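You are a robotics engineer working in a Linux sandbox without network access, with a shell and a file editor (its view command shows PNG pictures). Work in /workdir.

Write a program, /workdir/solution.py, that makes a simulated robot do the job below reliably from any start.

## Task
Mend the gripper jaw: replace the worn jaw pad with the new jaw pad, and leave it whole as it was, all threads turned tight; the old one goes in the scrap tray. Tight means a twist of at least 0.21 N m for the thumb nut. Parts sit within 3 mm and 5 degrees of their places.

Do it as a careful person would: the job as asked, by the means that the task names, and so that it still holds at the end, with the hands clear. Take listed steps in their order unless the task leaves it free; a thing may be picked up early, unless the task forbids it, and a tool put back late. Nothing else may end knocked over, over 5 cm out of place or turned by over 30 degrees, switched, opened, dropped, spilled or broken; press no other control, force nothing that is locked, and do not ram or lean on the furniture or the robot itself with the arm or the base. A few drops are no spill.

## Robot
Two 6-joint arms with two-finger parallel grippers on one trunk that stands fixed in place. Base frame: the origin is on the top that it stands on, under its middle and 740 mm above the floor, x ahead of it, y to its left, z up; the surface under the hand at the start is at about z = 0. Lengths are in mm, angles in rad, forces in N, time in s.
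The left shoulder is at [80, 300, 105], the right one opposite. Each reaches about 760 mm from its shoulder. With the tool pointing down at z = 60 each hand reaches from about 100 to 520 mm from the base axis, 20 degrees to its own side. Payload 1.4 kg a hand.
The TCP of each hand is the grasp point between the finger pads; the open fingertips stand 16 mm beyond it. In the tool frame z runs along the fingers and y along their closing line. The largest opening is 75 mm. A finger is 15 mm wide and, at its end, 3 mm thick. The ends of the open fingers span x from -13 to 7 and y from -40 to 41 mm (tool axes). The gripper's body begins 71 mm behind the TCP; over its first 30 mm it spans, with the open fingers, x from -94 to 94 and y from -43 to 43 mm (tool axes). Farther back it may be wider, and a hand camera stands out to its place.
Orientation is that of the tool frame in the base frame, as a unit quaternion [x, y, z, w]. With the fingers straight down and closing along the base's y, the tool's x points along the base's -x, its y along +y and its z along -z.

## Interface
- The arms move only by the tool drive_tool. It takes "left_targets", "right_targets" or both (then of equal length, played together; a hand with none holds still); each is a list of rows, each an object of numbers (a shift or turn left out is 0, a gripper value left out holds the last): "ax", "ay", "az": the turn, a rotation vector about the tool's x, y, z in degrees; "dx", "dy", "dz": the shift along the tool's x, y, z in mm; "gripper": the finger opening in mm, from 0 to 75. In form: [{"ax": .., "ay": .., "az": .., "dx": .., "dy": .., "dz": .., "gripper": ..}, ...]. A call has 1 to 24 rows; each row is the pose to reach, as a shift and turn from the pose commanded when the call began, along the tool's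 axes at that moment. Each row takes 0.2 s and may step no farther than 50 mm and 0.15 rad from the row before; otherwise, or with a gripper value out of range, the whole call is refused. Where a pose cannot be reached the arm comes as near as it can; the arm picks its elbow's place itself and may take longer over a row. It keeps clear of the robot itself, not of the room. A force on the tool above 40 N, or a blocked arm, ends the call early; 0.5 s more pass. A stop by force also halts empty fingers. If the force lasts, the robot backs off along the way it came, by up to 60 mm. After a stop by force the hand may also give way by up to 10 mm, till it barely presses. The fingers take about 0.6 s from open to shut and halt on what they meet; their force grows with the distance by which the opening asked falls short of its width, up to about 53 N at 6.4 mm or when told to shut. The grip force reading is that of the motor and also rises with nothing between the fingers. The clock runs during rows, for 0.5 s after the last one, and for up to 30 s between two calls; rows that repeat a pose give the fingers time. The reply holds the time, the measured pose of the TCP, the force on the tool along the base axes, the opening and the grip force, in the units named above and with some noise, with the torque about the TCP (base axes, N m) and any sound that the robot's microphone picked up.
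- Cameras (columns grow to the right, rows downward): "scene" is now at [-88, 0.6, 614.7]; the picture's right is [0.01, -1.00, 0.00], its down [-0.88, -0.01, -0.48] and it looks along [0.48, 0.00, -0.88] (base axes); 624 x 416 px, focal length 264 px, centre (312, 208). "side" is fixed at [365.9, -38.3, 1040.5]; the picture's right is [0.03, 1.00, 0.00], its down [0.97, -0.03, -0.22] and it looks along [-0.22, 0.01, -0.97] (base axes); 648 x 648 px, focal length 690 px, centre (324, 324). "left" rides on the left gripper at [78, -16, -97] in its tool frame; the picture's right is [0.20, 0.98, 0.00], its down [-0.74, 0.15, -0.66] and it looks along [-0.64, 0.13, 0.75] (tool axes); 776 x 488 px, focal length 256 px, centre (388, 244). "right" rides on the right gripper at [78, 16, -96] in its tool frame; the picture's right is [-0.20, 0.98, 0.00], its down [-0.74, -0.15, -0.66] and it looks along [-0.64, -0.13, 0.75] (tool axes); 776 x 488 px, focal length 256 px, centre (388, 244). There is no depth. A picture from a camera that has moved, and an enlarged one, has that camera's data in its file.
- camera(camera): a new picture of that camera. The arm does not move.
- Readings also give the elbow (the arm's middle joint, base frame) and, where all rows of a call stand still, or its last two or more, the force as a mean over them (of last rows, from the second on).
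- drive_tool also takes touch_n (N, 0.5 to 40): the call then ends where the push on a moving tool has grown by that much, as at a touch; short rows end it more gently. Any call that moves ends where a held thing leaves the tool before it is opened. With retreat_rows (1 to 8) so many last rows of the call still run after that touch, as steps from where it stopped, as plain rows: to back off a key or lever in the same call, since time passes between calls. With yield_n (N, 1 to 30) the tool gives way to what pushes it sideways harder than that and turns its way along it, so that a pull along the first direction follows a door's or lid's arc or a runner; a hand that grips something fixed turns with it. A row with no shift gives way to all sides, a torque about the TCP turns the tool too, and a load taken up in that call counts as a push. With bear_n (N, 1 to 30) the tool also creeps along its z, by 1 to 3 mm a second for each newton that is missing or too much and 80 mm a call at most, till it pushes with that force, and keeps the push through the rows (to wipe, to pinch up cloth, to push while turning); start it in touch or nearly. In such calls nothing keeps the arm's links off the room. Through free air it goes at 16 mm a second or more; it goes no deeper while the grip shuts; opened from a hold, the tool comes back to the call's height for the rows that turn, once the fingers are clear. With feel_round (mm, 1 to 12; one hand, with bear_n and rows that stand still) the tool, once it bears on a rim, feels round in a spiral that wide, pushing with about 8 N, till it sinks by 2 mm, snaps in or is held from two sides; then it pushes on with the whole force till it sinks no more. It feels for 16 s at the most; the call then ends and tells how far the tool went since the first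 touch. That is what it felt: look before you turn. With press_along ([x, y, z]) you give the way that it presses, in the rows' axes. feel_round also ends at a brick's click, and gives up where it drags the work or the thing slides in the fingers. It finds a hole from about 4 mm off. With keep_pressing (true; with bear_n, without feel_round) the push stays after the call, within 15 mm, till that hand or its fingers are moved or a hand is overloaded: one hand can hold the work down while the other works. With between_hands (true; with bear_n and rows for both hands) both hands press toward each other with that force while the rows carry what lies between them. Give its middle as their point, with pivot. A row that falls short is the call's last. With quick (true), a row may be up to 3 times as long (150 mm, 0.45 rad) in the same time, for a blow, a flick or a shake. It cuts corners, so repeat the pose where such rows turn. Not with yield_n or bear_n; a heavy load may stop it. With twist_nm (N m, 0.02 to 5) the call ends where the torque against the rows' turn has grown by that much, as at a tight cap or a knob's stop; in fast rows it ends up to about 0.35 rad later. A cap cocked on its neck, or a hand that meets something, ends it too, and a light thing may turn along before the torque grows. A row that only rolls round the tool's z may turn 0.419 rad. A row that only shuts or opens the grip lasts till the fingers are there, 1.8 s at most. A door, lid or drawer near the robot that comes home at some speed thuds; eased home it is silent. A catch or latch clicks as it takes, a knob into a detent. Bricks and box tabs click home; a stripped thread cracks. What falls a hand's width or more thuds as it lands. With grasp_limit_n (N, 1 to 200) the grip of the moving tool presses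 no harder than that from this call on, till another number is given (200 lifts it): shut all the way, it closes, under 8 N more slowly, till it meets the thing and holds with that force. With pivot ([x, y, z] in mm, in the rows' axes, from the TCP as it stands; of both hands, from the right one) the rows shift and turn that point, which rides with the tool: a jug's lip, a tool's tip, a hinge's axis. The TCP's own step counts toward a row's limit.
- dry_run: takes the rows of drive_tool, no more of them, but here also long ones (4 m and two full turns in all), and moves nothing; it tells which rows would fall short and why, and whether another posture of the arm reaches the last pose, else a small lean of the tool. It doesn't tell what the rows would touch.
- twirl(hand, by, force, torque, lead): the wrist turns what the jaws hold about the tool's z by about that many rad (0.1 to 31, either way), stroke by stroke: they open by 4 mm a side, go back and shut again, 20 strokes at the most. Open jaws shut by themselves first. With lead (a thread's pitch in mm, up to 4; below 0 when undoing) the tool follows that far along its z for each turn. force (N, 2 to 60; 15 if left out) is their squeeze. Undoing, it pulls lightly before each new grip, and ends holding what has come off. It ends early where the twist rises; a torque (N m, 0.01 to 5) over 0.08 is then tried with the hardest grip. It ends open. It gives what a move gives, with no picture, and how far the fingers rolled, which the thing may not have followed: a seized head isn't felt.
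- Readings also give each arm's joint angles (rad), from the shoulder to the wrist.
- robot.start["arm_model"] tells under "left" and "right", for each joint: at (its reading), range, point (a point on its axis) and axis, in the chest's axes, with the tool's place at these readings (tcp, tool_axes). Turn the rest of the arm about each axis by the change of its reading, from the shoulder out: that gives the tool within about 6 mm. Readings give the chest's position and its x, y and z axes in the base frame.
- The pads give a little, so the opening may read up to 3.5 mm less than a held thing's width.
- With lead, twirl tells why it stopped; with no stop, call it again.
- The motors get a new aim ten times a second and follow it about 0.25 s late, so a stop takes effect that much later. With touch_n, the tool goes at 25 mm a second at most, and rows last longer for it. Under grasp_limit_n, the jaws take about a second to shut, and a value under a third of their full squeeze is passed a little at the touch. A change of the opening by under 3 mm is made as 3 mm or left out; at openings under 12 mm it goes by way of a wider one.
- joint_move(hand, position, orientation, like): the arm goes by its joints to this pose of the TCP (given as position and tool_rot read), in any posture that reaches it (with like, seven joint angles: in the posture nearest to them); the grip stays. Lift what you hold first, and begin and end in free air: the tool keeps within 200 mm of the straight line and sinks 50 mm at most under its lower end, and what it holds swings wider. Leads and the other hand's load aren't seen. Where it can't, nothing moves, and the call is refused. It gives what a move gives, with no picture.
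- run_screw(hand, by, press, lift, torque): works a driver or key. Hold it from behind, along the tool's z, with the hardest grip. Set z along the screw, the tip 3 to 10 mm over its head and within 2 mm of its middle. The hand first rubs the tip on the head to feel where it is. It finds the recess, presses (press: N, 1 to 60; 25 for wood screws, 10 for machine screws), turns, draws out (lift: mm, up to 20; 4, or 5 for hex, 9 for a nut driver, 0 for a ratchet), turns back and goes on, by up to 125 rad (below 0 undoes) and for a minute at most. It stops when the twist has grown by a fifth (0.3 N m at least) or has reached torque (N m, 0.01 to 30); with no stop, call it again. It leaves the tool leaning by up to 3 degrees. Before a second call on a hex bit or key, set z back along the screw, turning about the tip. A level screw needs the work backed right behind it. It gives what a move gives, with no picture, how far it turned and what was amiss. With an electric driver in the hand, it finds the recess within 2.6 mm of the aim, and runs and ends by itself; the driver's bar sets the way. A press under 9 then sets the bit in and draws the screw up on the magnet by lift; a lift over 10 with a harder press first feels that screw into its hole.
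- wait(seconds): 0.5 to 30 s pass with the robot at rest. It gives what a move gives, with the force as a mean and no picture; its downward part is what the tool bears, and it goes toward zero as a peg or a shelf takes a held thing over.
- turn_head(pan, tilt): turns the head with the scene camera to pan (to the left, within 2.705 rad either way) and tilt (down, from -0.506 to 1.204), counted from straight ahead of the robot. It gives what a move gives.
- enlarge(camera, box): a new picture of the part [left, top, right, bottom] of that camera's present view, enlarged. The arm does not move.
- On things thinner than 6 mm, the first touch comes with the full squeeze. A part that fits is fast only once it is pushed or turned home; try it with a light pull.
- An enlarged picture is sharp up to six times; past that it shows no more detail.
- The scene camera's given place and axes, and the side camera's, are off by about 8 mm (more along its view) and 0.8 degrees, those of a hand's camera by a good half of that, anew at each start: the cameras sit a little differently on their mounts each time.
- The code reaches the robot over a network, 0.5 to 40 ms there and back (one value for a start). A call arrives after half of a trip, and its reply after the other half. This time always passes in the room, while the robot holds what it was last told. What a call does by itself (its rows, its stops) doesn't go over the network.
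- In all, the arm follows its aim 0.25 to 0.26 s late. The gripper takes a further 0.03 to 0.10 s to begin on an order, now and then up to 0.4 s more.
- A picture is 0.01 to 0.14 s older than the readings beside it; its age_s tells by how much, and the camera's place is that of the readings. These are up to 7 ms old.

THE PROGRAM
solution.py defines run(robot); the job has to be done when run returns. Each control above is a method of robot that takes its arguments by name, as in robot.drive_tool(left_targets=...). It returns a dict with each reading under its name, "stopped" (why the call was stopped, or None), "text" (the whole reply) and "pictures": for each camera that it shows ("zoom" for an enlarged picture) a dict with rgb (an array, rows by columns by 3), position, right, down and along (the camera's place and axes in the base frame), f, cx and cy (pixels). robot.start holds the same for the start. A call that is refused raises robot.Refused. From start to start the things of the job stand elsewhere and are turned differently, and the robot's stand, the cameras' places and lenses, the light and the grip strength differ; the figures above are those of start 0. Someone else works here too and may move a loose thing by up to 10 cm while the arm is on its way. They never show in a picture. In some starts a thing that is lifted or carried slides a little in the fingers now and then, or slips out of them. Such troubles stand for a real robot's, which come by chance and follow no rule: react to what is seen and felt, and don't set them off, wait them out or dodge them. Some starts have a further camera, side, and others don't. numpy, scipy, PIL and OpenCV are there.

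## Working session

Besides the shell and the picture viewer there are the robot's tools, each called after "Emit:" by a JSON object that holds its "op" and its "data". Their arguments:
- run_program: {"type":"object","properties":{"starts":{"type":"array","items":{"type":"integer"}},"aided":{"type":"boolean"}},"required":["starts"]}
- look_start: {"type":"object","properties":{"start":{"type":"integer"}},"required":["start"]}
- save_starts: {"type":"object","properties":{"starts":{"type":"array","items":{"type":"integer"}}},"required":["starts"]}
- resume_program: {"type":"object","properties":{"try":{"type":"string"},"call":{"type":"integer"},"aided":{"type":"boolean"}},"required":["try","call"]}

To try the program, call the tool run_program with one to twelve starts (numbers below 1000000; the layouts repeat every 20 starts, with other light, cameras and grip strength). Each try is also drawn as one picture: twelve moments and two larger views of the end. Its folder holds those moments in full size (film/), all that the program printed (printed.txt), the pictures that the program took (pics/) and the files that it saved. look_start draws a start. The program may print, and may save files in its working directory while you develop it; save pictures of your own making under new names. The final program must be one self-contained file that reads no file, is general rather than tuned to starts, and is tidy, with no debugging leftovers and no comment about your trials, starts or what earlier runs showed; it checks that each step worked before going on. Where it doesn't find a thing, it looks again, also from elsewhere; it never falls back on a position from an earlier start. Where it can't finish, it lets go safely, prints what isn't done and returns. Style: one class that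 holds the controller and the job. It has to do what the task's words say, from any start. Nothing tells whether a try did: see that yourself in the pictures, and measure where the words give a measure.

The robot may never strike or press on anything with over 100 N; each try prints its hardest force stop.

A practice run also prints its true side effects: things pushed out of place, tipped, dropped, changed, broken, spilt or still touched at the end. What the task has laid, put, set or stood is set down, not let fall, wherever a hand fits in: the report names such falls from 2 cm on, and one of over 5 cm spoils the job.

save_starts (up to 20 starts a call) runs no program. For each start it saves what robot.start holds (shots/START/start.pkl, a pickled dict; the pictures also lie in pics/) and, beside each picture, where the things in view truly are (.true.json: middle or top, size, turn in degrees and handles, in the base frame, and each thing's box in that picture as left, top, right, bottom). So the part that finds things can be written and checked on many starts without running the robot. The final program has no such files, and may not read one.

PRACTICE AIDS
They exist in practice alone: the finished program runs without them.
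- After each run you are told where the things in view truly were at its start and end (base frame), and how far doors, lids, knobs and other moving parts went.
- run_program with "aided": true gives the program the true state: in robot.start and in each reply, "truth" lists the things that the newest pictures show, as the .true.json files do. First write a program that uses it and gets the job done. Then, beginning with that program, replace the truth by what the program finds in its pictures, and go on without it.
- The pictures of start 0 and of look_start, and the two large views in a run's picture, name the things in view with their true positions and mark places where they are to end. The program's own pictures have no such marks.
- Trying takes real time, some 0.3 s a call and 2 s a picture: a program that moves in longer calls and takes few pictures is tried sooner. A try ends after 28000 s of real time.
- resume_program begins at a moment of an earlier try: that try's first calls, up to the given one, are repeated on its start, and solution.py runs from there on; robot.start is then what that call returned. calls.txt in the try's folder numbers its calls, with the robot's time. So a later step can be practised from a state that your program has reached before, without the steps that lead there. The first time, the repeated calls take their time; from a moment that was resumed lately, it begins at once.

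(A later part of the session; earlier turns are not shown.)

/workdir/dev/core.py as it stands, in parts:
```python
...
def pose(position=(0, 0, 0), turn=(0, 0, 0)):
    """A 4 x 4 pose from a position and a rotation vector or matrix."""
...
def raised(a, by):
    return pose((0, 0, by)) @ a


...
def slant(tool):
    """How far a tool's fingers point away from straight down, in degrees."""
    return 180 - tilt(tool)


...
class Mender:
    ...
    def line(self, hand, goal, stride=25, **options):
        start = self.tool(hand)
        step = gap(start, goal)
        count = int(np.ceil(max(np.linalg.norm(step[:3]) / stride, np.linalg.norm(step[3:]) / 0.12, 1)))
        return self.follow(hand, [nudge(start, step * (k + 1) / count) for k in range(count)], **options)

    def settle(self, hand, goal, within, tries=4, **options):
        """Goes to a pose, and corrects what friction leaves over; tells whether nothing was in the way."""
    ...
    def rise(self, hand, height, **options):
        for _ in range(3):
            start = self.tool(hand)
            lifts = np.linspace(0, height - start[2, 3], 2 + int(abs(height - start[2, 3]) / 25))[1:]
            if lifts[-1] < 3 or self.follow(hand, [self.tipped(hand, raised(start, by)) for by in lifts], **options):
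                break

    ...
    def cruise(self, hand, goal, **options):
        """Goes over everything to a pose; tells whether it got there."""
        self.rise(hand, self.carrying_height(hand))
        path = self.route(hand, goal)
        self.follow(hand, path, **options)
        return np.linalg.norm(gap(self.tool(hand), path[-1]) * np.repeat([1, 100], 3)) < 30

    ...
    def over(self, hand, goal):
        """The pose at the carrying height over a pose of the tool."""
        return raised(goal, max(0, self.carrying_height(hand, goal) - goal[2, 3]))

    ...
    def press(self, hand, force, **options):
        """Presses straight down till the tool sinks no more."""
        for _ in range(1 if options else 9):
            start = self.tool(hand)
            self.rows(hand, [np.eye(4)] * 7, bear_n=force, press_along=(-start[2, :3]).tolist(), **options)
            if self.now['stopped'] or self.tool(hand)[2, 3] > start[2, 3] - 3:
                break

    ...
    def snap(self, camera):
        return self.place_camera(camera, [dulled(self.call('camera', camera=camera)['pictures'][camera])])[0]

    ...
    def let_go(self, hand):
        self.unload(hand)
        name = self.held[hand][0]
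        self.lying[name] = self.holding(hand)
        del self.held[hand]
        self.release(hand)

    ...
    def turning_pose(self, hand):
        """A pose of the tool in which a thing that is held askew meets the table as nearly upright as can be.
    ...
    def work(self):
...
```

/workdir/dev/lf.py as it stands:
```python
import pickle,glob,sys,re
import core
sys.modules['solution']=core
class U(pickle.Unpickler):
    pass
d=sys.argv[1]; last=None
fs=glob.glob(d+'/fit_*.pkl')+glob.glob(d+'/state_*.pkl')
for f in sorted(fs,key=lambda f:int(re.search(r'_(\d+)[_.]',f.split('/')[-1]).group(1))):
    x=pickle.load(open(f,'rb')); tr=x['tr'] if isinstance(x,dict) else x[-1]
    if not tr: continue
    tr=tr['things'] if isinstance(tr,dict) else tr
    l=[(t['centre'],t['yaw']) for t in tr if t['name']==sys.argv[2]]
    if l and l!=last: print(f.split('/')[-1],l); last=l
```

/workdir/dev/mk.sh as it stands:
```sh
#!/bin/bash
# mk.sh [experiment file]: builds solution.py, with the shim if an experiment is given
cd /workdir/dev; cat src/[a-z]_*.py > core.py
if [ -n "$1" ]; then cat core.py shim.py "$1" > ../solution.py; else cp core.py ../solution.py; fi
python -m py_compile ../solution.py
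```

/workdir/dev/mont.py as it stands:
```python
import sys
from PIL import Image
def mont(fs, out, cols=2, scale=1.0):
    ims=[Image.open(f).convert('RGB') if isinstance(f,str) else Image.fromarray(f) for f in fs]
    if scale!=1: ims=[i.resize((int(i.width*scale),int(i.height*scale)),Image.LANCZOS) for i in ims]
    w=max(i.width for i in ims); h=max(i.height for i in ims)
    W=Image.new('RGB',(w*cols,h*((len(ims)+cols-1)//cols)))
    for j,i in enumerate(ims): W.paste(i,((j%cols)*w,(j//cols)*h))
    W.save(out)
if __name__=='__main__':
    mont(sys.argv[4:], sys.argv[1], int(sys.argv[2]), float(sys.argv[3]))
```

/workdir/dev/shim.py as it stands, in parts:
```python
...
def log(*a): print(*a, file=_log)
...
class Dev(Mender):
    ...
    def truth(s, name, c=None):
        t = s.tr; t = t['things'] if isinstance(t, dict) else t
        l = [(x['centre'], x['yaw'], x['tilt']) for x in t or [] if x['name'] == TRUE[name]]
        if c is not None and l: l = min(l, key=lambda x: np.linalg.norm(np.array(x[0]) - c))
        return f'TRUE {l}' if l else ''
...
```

```bash
cd /workdir/runs; show(){ echo == $1; grep -E '>>>>|!!!!|####' 036_start$1/log.txt | grep -v "review\|mishap at\|anchor" | sed -n "$2" | cut -c1-185; }; show 313 '6,45p'; show 300 '8,45p'
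```

```text
== 313
>>>> grasp worn pad right margin 10 span 29 at [ 0.  -0.  22.5] slant 0 tool slant 0 z [-0. -0. -1.] ease 0.36
#### move new pad home at call 360
>>>> grasp new pad left margin 10 span 29 at [-0.    3.25 21.93] slant 20 tool slant 20 z [-0.34 -0.06 -0.94] ease 0.35
!!!! mishap new pad TEST ROLLED DROP
>>>> examine [408] new pad True guess [154.  28.] centre [166.78 -46.67  12.4 ] tilt 178 yaw 39 TRUE ([184.0, -48.0, 13.0], 128.0, 180)
#### move new pad home at call 416
>>>> grasp new pad right margin 10 span 43 at [ 0.  0. -6.] slant 180 tool slant 2 z [-0.03 -0.02 -1.  ] ease 0.35
>>>> turn_up new pad grasp slant 179
>>>> examine [461] new pad True guess [168.  30.] centre [165.07  31.36  11.26] tilt 180 yaw 90 TRUE ([182.0, 13.0, 20.0], 180.0, 122)
#### move new pad home at call 461
>>>> grasp new pad right margin 10 span 43 at [-0.  0. -6.] slant 180 tool slant 0 z [ 0. -0. -1.] ease 0.34
>>>> turn_up new pad grasp slant 180
>>>> examine [503] new pad True guess [171.  30.] centre [166.49  31.37  11.41] tilt 180 yaw -91 TRUE ([184.0, 30.0, 13.0], -2.0, 180)
#### move new pad home at call 503
>>>> grasp new pad left margin 10 span 43 at [ 0.  0. -6.] slant 180 tool slant 0 z [ 0.  0. -1.] ease 0.35
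>>>> turn_up new pad grasp slant 179
>>>> examine [547] new pad True guess [306. 141.] centre [300.42 140.37  12.01] tilt 180 yaw -119 TRUE ([318.0, 137.0, 13.0], -30.0, 180)
#### move new pad home at call 547
>>>> grasp new pad left margin 10 span 43 at [ 0.   -3.3  -5.71] slant 170 tool slant 10 z [-0.15  0.09 -0.98] ease 0.36
>>>> turn_up new pad grasp slant 170
>>>> examine [591] new pad True guess [297. 141.] centre [290.96 138.45  12.21] tilt 179 yaw -120 TRUE ([309.0, 136.0, 13.0], -30.0, 180)
#### move new pad home at call 591
>>>> grasp new pad left margin 10 span 43 at [ 0.   -6.5  -4.85] slant 160 tool slant 20 z [-0.31  0.16 -0.94] ease 0.25
!!!! mishap new pad the new pad lies too near the robot for this grip
>>>> examine [619] new pad True guess [297. 141.] centre [291.2  138.74  11.7 ] tilt 179 yaw -120 TRUE ([309.0, 136.0, 13.0], -30.0, 180)
#### move new pad home at call 627
>>>> grasp new pad left margin 10 span 43 at [ 0.    3.3  -5.71] slant 170 tool slant 10 z [ 0.14 -0.09 -0.99] ease 0.36
>>>> turn_up new pad grasp slant 170
>>>> examine [671] new pad True guess [303. 135.] centre [298.31 135.83  11.99] tilt 180 yaw -119 TRUE ([316.0, 133.0, 13.0], -29.0, 180)
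#### move new pad home at call 671
>>>> grasp new pad left margin 10 span 43 at [ 0.  0. -6.] slant 180 tool slant 0 z [-0.  0. -1.] ease 0.36
>>>> turn_up new pad grasp slant 179
>>>> examine [713] new pad True guess [306. 141.] centre [300.49 140.21  12.03] tilt 180 yaw -120 TRUE ([318.0, 137.0, 13.0], -30.0, 180)
#### move new pad home at call 713
>>>> grasp new pad left margin 10 span 43 at [ 0.    6.5  -4.85] slant 160 tool slant 20 z [ 0.3  -0.16 -0.94] ease 0.36
>>>> turn_up new pad grasp slant 160
>>>> examine [757] new pad True guess [306. 138.] centre [299.68 136.45  11.67] tilt 180 yaw -119 TRUE ([317.0, 133.0, 13.0], -29.0, 180)
#### move new pad home at call 757
>>>> grasp new pad left margin 10 span 43 at [ 0.   -6.5  -4.85] slant 160 tool slant 20 z [-0.3   0.16 -0.94] ease 0.23
!!!! mishap new pad the new pad lies too near the robot for this grip
== 300
>>>> grasp worn pad right margin 10 span 29 at [ 0.  -0.  22.5] slant 0 tool slant 0 z [-0. -0. -1.] ease 0.34
#### move new pad home at call 377
>>>> grasp new pad left margin 10 span 29 at [-0.    1.65 22.36] slant 10 tool slant 10 z [ 0.1  -0.14 -0.98] ease 0.36
!!!! mishap new pad TEST ROLLED DROP
>>>> examine [417] new pad True guess [255. 264.] centre [250.61 264.9   16.27] tilt 113 yaw -106 TRUE ([247.0, 269.0, 17.0], -16.0, 112)
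#### move new pad home at call 425
>>>> grasp new pad left margin 10 span 25 at [ 9.5  0.  13. ] slant 90 tool slant 23 z [ 0.11  0.38 -0.92] ease 0.31
>>>> turn_up new pad grasp slant 90
>>>> examine [466] new pad True guess [204. 207.] centre [205.52 209.37  12.3 ] tilt 1 yaw 56 TRUE ([202.0, 213.0, 13.0], -34.0, 0)
#### move new pad home at call 466
>>>> grasp new pad right margin 10 span 29 at [-3.1  -2.26 25.42] slant 17 tool slant 18 z [-0.    0.31 -0.95] ease 0.35
!!!! mishap new pad TEST ROLLED DROP
>>>> examine [516] new pad True guess [217. 129.] centre [246.59 181.46  11.47] tilt 180 yaw -86 TRUE ([243.0, 184.0, 13.0], 4.0, 180)
#### move new pad home at call 524
>>>> grasp new pad left margin 10 span 43 at [ 0.  0. -6.] slant 180 tool slant 0 z [ 0. -0. -1.] ease 0.36
>>>> turn_up new pad grasp slant 179
>>>> examine [564] new pad True guess [357. 333.] centre [353.23 332.41  11.32] tilt 180 yaw -151 TRUE ([350.0, 333.0, 13.0], -61.0, 180)
#### move new pad home at call 564
>>>> grasp new pad left margin 10 span 43 at [-0.  0. -6.] slant 180 tool slant 0 z [-0. -0. -1.] ease 0.25
>>>> turn_up new pad grasp slant 179
>>>> examine [604] new pad True guess [360. 333.] centre [354.19 330.42  12.43] tilt 179 yaw 30 TRUE ([351.0, 332.0, 13.0], 120.0, 180)
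#### move new pad home at call 604
>>>> grasp new pad left margin 10 span 43 at [-0.  0. -6.] slant 180 tool slant 1 z [-0.01  0.01 -1.  ] ease 0.35
>>>> turn_up new pad grasp slant 180
>>>> examine [647] new pad True guess [360. 336.] centre [357.15 329.74  11.52] tilt 179 yaw 30 TRUE ([352.0, 332.0, 13.0], 120.0, 180)
#### move new pad home at call 647
>>>> grasp new pad left margin 10 span 43 at [ 0.   -3.3  -5.71] slant 170 tool slant 10 z [ 0.09 -0.14 -0.99] ease 0.34
>>>> turn_up new pad grasp slant 170
>>>> examine [687] new pad True guess [246. 192.] centre [241.85 190.49  15.95] tilt 111 yaw -88 TRUE ([238.0, 194.0, 17.0], 3.0, 112)
#### move new pad home at call 687
>>>> grasp new pad right margin 10 span 25 at [10.81  3.93 13.  ] slant 90 tool slant 29 z [ 0.33  0.35 -0.88] ease 0.35
>>>> turn_up new pad grasp slant 89
>>>> examine [731] new pad True guess [ 432. -333.] centre [ 432.19 -329.68   14.68] tilt 0 yaw -172 TRUE ([430.0, -329.0, 13.0], 98.0, 0)
#### move new pad home at call 731
>>>> grasp new pad right margin 10 span 29 at [ 0.  -0.  22.5] slant 0 tool slant 0 z [-0.01 -0.   -1.  ] ease 0.35
#### move new pad home at call 778
>>>> grasp new pad right margin 10 span 29 at [ 0.  -0.  22.5] slant 0 tool slant 1 z [ 0.   -0.02 -1.  ] ease 0.31
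#### move frame home at call 842
```

```bash
cd /workdir/runs; awk '/#### move new pad home at call 503/,/#### move new pad home at call 547/' 036_start313/log.txt | grep -v "fit fixture\|likely\|weigh\|examine<" | cut -c1-220 | tail -16; for k in 300 313 304 312 316 319 311 309; do echo == $k; grep -A14 ">>>> turn_up new pad grasp slant 1[5-8]" 036_start$k/log.txt | grep "release<let_go" | cut -c1-150; grep -E ">>>> (examine.*new pad|turn_up)" 036_start$k/log.txt | sed 's/.*tilt \([0-9]*\).*/t\1/; s/.*slant /S/' | tr '\n' ' '; echo; done
```

```text
>>>> turn_up new pad grasp slant 179
523 dry_run every row is in reach
524 t824 cruise<turn_up<turn_up l x15  at [312.46 163.59  98.9 ] yaw 149 sl 53 F [-5.7, -1.0, -1.8] M [0.06, -0.08, 0.03] w 41.8 
525 t827 line<settle<turn_up l x3 {'touch_n': 15} at [309.99 164.2   42.89] yaw 149 sl 54 F [-4.9, -0.5, 0.9] M [0.09, -0.1, -0.03] w 41.8 
526 t829 press<turn_up<turn_up l x7 {'bear_n': 3, 'press_along': [-0.001775586430362012, 0.8112447407167512, 0.5847040430442051]} at [311.83 163.68  27.88] yaw 150 sl 54 F [-1.0, 0.9, 1.6] M [0.09, -0.08, -0.06] w 41.8 
527 t831 press<turn_up<turn_up l x7 {'bear_n': 3, 'press_along': [-0.005815771940606229, 0.8116890467650378, 0.5840608428566317]} at [311.67 163.27  27.15] yaw 150 sl 54 F [0.4, 1.3, 3.0] M [0.13, -0.1, -0.03] w 41.8 
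528 t832 grip<release<let_go l x1 {'grasp_limit_n': 200, 'g': 60} at [310.51 159.49  34.19] yaw 151 sl 56 F [-0.1, 0.3, 5.0] M [0.15, -0.09, -0.07] w 59.6 
529 t833 line<turn_up<turn_up l x5  at [324.8  187.25  34.45] yaw 151 sl 57 F [0.1, -0.9, 2.2] M [-0.03, 0.11, -0.02] w 59.6 
530 t834 rise<cruise<rest l x3  at [329.07 189.67  86.47] yaw 150 sl 52 F [2.2, -0.7, -1.8] M [-0.02, -0.1, -0.02] w 59.6 
531 t835 rise<cruise<rest l x1  at [334.2  190.61  92.17] yaw 150 sl 52 F [4.9, 0.5, -1.9] M [-0.04, -0.21, 0.0] w 59.6 
532 t836 rise<cruise<rest l x1  at [337.3  190.78  94.46] yaw 150 sl 51 F [-1.6, -1.2, -2.4] M [-0.06, -0.34, 0.0] w 59.6 
533 t840 cruise<rest<use l x18  at [194.3  468.23 133.74] yaw -131 sl 3 F [2.4, 1.8, 1.3] M [-0.02, -0.03, -0.07] w 59.6 
546 t866 cruise<rest<use l x24  at [220.59 450.82 112.35] yaw -129 sl 1 F [1.3, -0.1, -0.6] M [0.01, 0.02, 0.05] w 74.7 
547 t867 cruise<rest<use l x2  at [199.39 465.75 114.54] yaw -130 sl 0 F [1.1, -0.9, -1.0] M [0.04, -0.03, 0.03] w 74.7 
>>>> examine [547] new pad True guess [306. 141.] centre [300.42 140.37  12.01] tilt 180 yaw -119 TRUE ([318.0, 137.0, 13.0], -30.0, 180)
#### move new pad home at call 547
== 300
547 t819 grip<release<let_go l x1 {'grasp_limit_n': 200, 'g': 60} at [333.47 320.04  38.35] yaw 121 sl 57 F [2.3, -0.9, -1.1] M [0.03, -0.1, 0.03] w 5
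587 t888 grip<release<let_go l x1 {'grasp_limit_n': 200, 'g': 60} at [332.32 317.19  38.23] yaw 121 sl 57 F [1.1, 0.2, 2.1] M [-0.01, -0.02, 0.03] w 5
630 t953 grip<release<let_go l x1 {'grasp_limit_n': 200, 'g': 60} at [334.64 317.46  37.52] yaw 121 sl 58 F [-2.1, -3.5, 6.2] M [-0.07, 0.16, 0.0] w 5
669 t1010 grip<release<let_go l x1 {'grasp_limit_n': 200, 'g': 60} at [241.52 197.42  38.29] yaw 173 sl 53 F [0.7, 2.2, 5.7] M [0.24, -0.24, -0.08] w 
t113 S90 t1 t180 S179 t180 S179 t179 S180 t179 S170 t111 S89 t0 
== 313
441 t676 grip<release<let_go r x1 {'grasp_limit_n': 200, 'g': 60} at [161.99   2.79  40.23] yaw 0 sl 58 F [-1.1, -1.5, 1.6] M [0.09, -0.06, 0.02] w 59
483 t753 grip<release<let_go r x1 {'grasp_limit_n': 200, 'g': 60} at [164.62   4.98  37.72] yaw 0 sl 58 F [-2.3, -3.5, 4.8] M [-0.18, 0.06, -0.07] w 5
528 t832 grip<release<let_go l x1 {'grasp_limit_n': 200, 'g': 60} at [310.51 159.49  34.19] yaw 151 sl 56 F [-0.1, 0.3, 5.0] M [0.15, -0.09, -0.07] w 
570 t900 grip<release<let_go l x1 {'grasp_limit_n': 200, 'g': 60} at [305.35 154.56  36.91] yaw 143 sl 53 F [0.9, -0.2, 4.6] M [0.08, -0.11, -0.07] w 
653 t1008 grip<release<let_go l x1 {'grasp_limit_n': 200, 'g': 60} at [308.8  160.63  37.68] yaw 160 sl 61 F [0.9, 1.8, 5.5] M [0.12, 0.01, -0.05] w 5
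694 t1065 grip<release<let_go l x1 {'grasp_limit_n': 200, 'g': 60} at [310.24 158.39  37.5 ] yaw 151 sl 56 F [0.5, 0.4, 4.4] M [0.15, 0.03, -0.01] w 5
739 t1128 grip<release<let_go l x1 {'grasp_limit_n': 200, 'g': 60} at [307.4 163.1  38.8] yaw 170 sl 64 F [-1.5, 0.1, 3.2] M [-0.05, -0.02, 0.01] w 59
821 t1231 grip<release<let_go l x1 {'grasp_limit_n': 200, 'g': 60} at [306.77 160.83  38.68] yaw 169 sl 63 F [0.2, 1.0, 3.6] M [0.12, 0.06, -0.01] w 5
862 t1289 grip<release<let_go l x1 {'grasp_limit_n': 200, 'g': 60} at [309.05 159.82  38.75] yaw 160 sl 61 F [-0.5, 1.3, 5.9] M [0.13, 0.04, -0.07] w 
t178 S179 t180 S180 t180 S179 t180 S170 t179 t179 S170 t180 S179 t180 S160 t180 t180 S160 t180 S171 t180 t179 
== 304
551 t813 grip<release<let_go l x1 {'grasp_limit_n': 200, 'g': 60} at [373.1  280.67  37.15] yaw 91 sl 58 F [-1.3, -0.2, 4.8] M [0.02, 0.05, 0.0] w 59.
t0 t0 t179 S180 t111 S89 t0 S105 S45 
== 312
487 t733 grip<release<let_go l x1 {'grasp_limit_n': 200, 'g': 60} at [379.46 245.55  36.53] yaw -179 sl 61 F [0.4, 0.8, 3.7] M [0.07, 0.06, 0.02] w 60
t6 t180 S179 t112 S89 t1 
== 316
t39 t14 
== 319
t1 t1 
== 311
t111 S90 t0 t37 t1 t36 
== 309
425 t629 grip<release<let_go l x1 {'grasp_limit_n': 200, 'g': 60} at [444.8  223.21  34.83] yaw -104 sl 45 F [-2.7, 2.7, 5.7] M [0.07, 0.2, -0.05] w 5
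470 t703 grip<release<let_go l x1 {'grasp_limit_n': 200, 'g': 60} at [329.75 359.74  38.86] yaw -91 sl 57 F [-1.0, -0.2, 2.4] M [0.0, 0.02, -0.03] w 5
t180 S159 t179 S180 t111 S90 t0 t1 
```

```bash
cd /workdir/dev; python ex.py 0.45 036_start313/461 036_start313/547; python lf.py ../runs/036_start313 "new jaw pad" | head -20; sed -n '/^43[5-9] /p;/^44[0-9] /p' ../runs/036_start313/log.txt | cut -c1-200
```

```text
fit_0005_0_left.pkl [([135.0, 64.0, 13.0], 10.0)]
fit_0384_2_new_pad.pkl [([131.0, 66.0, 83.0], 10.0)]
state_388.pkl [([184.0, -48.0, 13.0], 128.0)]
state_461.pkl [([182.0, 13.0, 20.0], 180.0)]
state_503.pkl [([184.0, 30.0, 13.0], -2.0)]
state_547.pkl [([318.0, 137.0, 13.0], -30.0)]
state_591.pkl [([309.0, 136.0, 13.0], -30.0)]
state_671.pkl [([316.0, 133.0, 13.0], -29.0)]
state_713.pkl [([318.0, 137.0, 13.0], -30.0)]
state_757.pkl [([317.0, 133.0, 13.0], -29.0)]
state_839.pkl [([325.0, 146.0, 22.0], -30.0)]
state_880.pkl [([317.0, 134.0, 13.0], -30.0)]
435 t668 line<settle<turn_up r x3 {'touch_n': 15} at [162.55  -2.72  42.02] yaw -0 sl 54 F [-2.0, 0.3, 2.2] M [-0.1, 0.06, -0.03] w 41.8 
436 t669 line<settle<turn_up r x1 {'touch_n': 15} at [161.37  -2.63  43.16] yaw -0 sl 54 F [-0.5, 1.7, -1.2] M [0.01, 0.0, 0.02] w 41.8 
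437 t671 press<turn_up<turn_up r x7 {'bear_n': 3, 'press_along': [-0.009050524975698316, 0.8115612982433024, 0.5841971817728242]} at [161.71  -1.3   32.73] yaw -0 sl 55 F [-0.1, -1.0, 1.1] M [-0.07, -
438 t673 press<turn_up<turn_up r x7 {'bear_n': 3, 'press_along': [-0.0137938567044905, 0.8171150586703225, 0.5763095612701656]} at [162.72   2.53  32.8 ] yaw -0 sl 56 F [-1.6, -6.9, 4.7] M [-0.19, 0.0
439 t674 line<unload<let_go r x1  at [162.    -2.72  32.91] yaw -0 sl 56 F [0.7, 4.6, -2.1] M [-0.01, -0.01, -0.12] w 41.8 
440 t674 line<unload<let_go r x1  at [162.18  -0.75  32.75] yaw -0 sl 56 F [-1.7, -3.0, 2.8] M [-0.15, 0.03, 0.01] w 41.8 
441 t676 grip<release<let_go r x1 {'grasp_limit_n': 200, 'g': 60} at [161.99   2.79  40.23] yaw 0 sl 58 F [-1.1, -1.5, 1.6] M [0.09, -0.06, 0.02] w 59.6 
442 t677 line<turn_up<turn_up r x5  at [161.72 -34.7   38.69] yaw -0 sl 57 F [0.3, 4.1, -1.2] M [0.05, 0.02, -0.05] w 59.6 
443 t678 rise<cruise<rest r x3  at [161.36 -38.89  92.54] yaw -0 sl 56 F [0.1, 1.1, -1.1] M [0.05, -0.04, -0.01] w 59.6 
444 t679 rise<cruise<rest r x1  at [160.72 -37.82  97.97] yaw 0 sl 56 F [1.7, 0.5, -4.5] M [0.11, -0.02, 0.0] w 59.6 
445 t685 cruise<rest<use r x23  at [ 287.52 -274.32  116.89] yaw -127 sl 24 F [-0.7, 0.0, 1.5] M [-0.09, -0.01, -0.04] w 59.6 
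446 t689 cruise<rest<use r x19  at [ 199.65 -465.39  112.09] yaw 130 sl 1 F [-0.4, 0.3, -1.2] M [-0.01, 0.01, 0.03] w 59.6 
```

View /tmp/a.png

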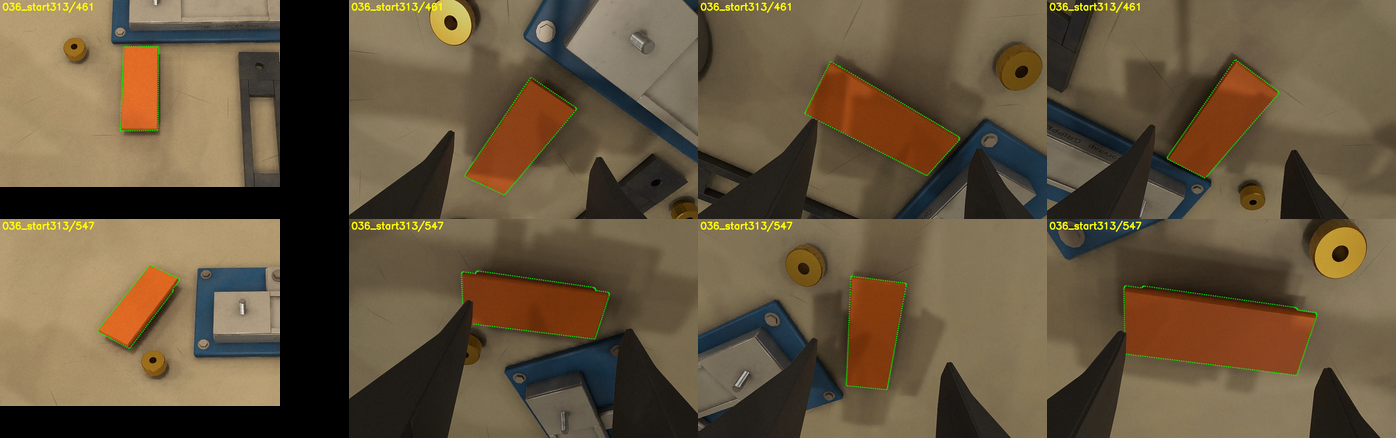

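```bash
cd /workdir/dev; cat > x21.py <<'E'
class X(Dev):
    variant = 0
    def tell(s, tag):
        s.snap('scene'); h = s.active; log('>>>> ', tag, s.tool(h)[:3, 3], f'sl {slant(s.tool(h)):.0f}', s.truth('new pad'))
    def turn_up(s, hand):
        name, goal = s.held[hand][0], s.turning_pose(hand); v = s.variant; s.variant += 1
        log('>>>> variant', v, f'grasp slant {slant(s.held[hand][1]):.0f}')
        s.cruise(hand, s.over(hand, goal)); s.settle(hand, raised(goal, 14), 2, touch_n=15); s.tell('hover'); s.snap(hand)
        s.press(hand, 3); s.tell('pressed'); s.snap(hand)
        s.let_go(hand); s.tell('released'); s.snap(hand)
        for k in range(3):
            tool = s.tool(hand); s.line(hand, pose(tool[:3, 2] * (-15, -15, -1.3)) @ tool, stride=8); s.tell('retreat'); s.snap(hand)
        s.rise(hand, 70); s.tell('risen')
        if v >= 2: raise TimeoutError
def run(robot):
    s = X(robot, '/workdir/runs/036_start313/state_416.pkl'); s.drops = {}; s.rolled = 0; s.limit = 1e9; s.survey = lambda: None
    try: s.work()
    except TimeoutError: log('TIME LIMIT')
    except Exception: log(traceback.format_exc()); raise
E
./mk.sh x21.py; sed -n '414,418p' ../runs/036_start313/calls.txt | cut -c1-120
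```

```text
414 643.1 s enlarge
415 643.3 s camera
416 643.3 s enlarge
417 645.4 s drive_tool
418 645.5 s dry_run
```

Emit:
{"op": "resume_program", "data": {"try": "036_start313", "call": 416, "aided": true}}

```text
start 313: the program crashed; ended at 643 s after 0 calls; force stops 0; side effects: none; picture: runs/037_start313/film.png
truly, at the start (base frame, mm): new jaw pad middle [135.0, 64.0, 13.0], turned 10.0 degrees; clamp frame middle [300.0, -80.0, 38.0], turned -90.0 degrees; thumb nut middle [300.0, 10.0, 55.0], turned -90.0 degrees; thumb nut middle [300.0, -170.0, 55.0], turned -90.0 degrees; worn jaw pad middle [300.0, -80.0, 42.0], turned -90.0 degrees; jaw scrap top [310.0, -370.0, 4.0], turned -90.0 degrees; scrap tray middle [310.0, -370.0, 18.0], turned -90.0 degrees; leaflet middle [580.0, -153.0, 133.0], turned -97.0 degrees; marker pen middle [670.0, 390.0, 9.0], turned -75.0 degrees; folding rule middle [670.0, -560.0, 17.0], turned -97.0 degrees
truly, at the end (base frame, mm): new jaw pad middle [184.0, -48.0, 13.0], turned 128.0 degrees; clamp frame middle [126.0, -120.0, 5.0], turned 179.0 degrees; thumb nut middle [240.0, 115.0, 12.0], turned 121.0 degrees; thumb nut middle [205.0, -182.0, 12.0], turned -64.0 degrees; worn jaw pad middle [310.0, -371.0, 17.0], turned 90.0 degrees; jaw scrap top [310.0, -370.0, 4.0], turned -90.0 degrees; scrap tray middle [310.0, -370.0, 18.0], turned -90.0 degrees
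Traceback (most recent call last):
  File "solution.py", line 1734, in run
    try: s.work()
         ~~~~~~^^
  File "solution.py", line 1588, in work
    self.mend()
    ~~~~~~~~~^^
  File "solution.py", line 1566, in mend
    (self.turn if state in ('run down', 'snug', 'tight') else self.move)(name, state)
    ~~~~~~~~~~~~~~~~~~~~~~~~~~~~~~~~~~~~~~~~~~~~~~~~~~~~~~~~~~~~~~~~~~~~^^^^^^^^^^^^^
  File "solution.py", line 1665, in move
    s.mark(f'move {name} {state}'); return super().move(name, state)
    ~~~~~~^^^^^^^^^^^^^^^^^^^^^^^^
  File "solution.py", line 1663, in mark
    pickle.dump(d, open(f'state_{s.n}.pkl', 'wb')); log(f'#### {tag} at call {s.n}')
    ~~~~~~~~~~~^^^^^^^^^^^^^^^^^^^^^^^^^^^^^^^^^^^
AttributeError: Can't get local object 'run.<locals>.<lambda>'
```

```bash
cd /workdir/dev; ls; cat mk.sh; cat x21.py; wc -l src/*; ls /workdir/runs | tail -20
```

```text
__pycache__
base0.py
bundle.py
cf.py
cf2.py
core.py
e1.py
e2.py
e3.py
e4.py
e5.py
e6.py
e7.py
ex.py
ex2.py
ex3.py
exp_base.py
feas.py
fing1.py
fing2.py
hv.py
kin1.py
lf.py
load.py
mk.sh
model.py
mont.py
pm.py
pr.py
pr2.py
shim.py
show.py
slides.py
spots.py
src
src_old1
src_old2
src_old3
src_old4
src_old5
st.py
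state_nut0.pkl
state_nut1.pkl
state_nuts_off.pkl
state_pad_up.pkl
t1.py
t2.py
t3.py
t4.py
t5.py
t6.py
t7.py
vf.py
vis.py
wf.py
x1.py
x10.py
x11.py
x12.py
x13.py
x14.py
x15.py
x16.py
x18.py
x19.py
x2.py
x20.py
x21.py
x3.py
x4.py
x5.py
x6.py
x7.py
x8.py
x9.py
#!/bin/bash
# mk.sh [experiment file]: builds solution.py, with the shim if an experiment is given
cd /workdir/dev; cat src/[a-z]_*.py > core.py
if [ -n "$1" ]; then cat core.py shim.py "$1" > ../solution.py; else cp core.py ../solution.py; fi
python -m py_compile ../solution.py
class X(Dev):
    variant = 0
    def tell(s, tag):
        s.snap('scene'); h = s.active; log('>>>> ', tag, s.tool(h)[:3, 3], f'sl {slant(s.tool(h)):.0f}', s.truth('new pad'))
    def turn_up(s, hand):
        name, goal = s.held[hand][0], s.turning_pose(hand); v = s.variant; s.variant += 1
        log('>>>> variant', v, f'grasp slant {slant(s.held[hand][1]):.0f}')
        s.cruise(hand, s.over(hand, goal)); s.settle(hand, raised(goal, 14), 2, touch_n=15); s.tell('hover'); s.snap(hand)
        s.press(hand, 3); s.tell('pressed'); s.snap(hand)
        s.let_go(hand); s.tell('released'); s.snap(hand)
        for k in range(3):
            tool = s.tool(hand); s.line(hand, pose(tool[:3, 2] * (-15, -15, -1.3)) @ tool, stride=8); s.tell('retreat'); s.snap(hand)
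        s.rise(hand, 70); s.tell('risen')
        if v >= 2: raise TimeoutError
def run(robot):
    s = X(robot, '/workdir/runs/036_start313/state_416.pkl'); s.drops = {}; s.rolled = 0; s.limit = 1e9; s.survey = lambda: None
    try: s.work()
    except TimeoutError: log('TIME LIMIT')
    except Exception: log(traceback.format_exc()); raise
  167 src/a_geometry.py
  271 src/b_vision.py
  133 src/c_things.py
  275 src/d_control.py
  276 src/e_seeing.py
  251 src/f_handling.py
   98 src/g_nuts.py
  127 src/h_job.py
 1598 total
034_start213
034_start214
034_start217
035_start25
035_start45
035_start5
035_start65
036_start300
036_start304
036_start305
036_start309
036_start311
036_start312
036_start313
036_start316
036_start319
036_start325
036_start345
036_start365
037_start313
```

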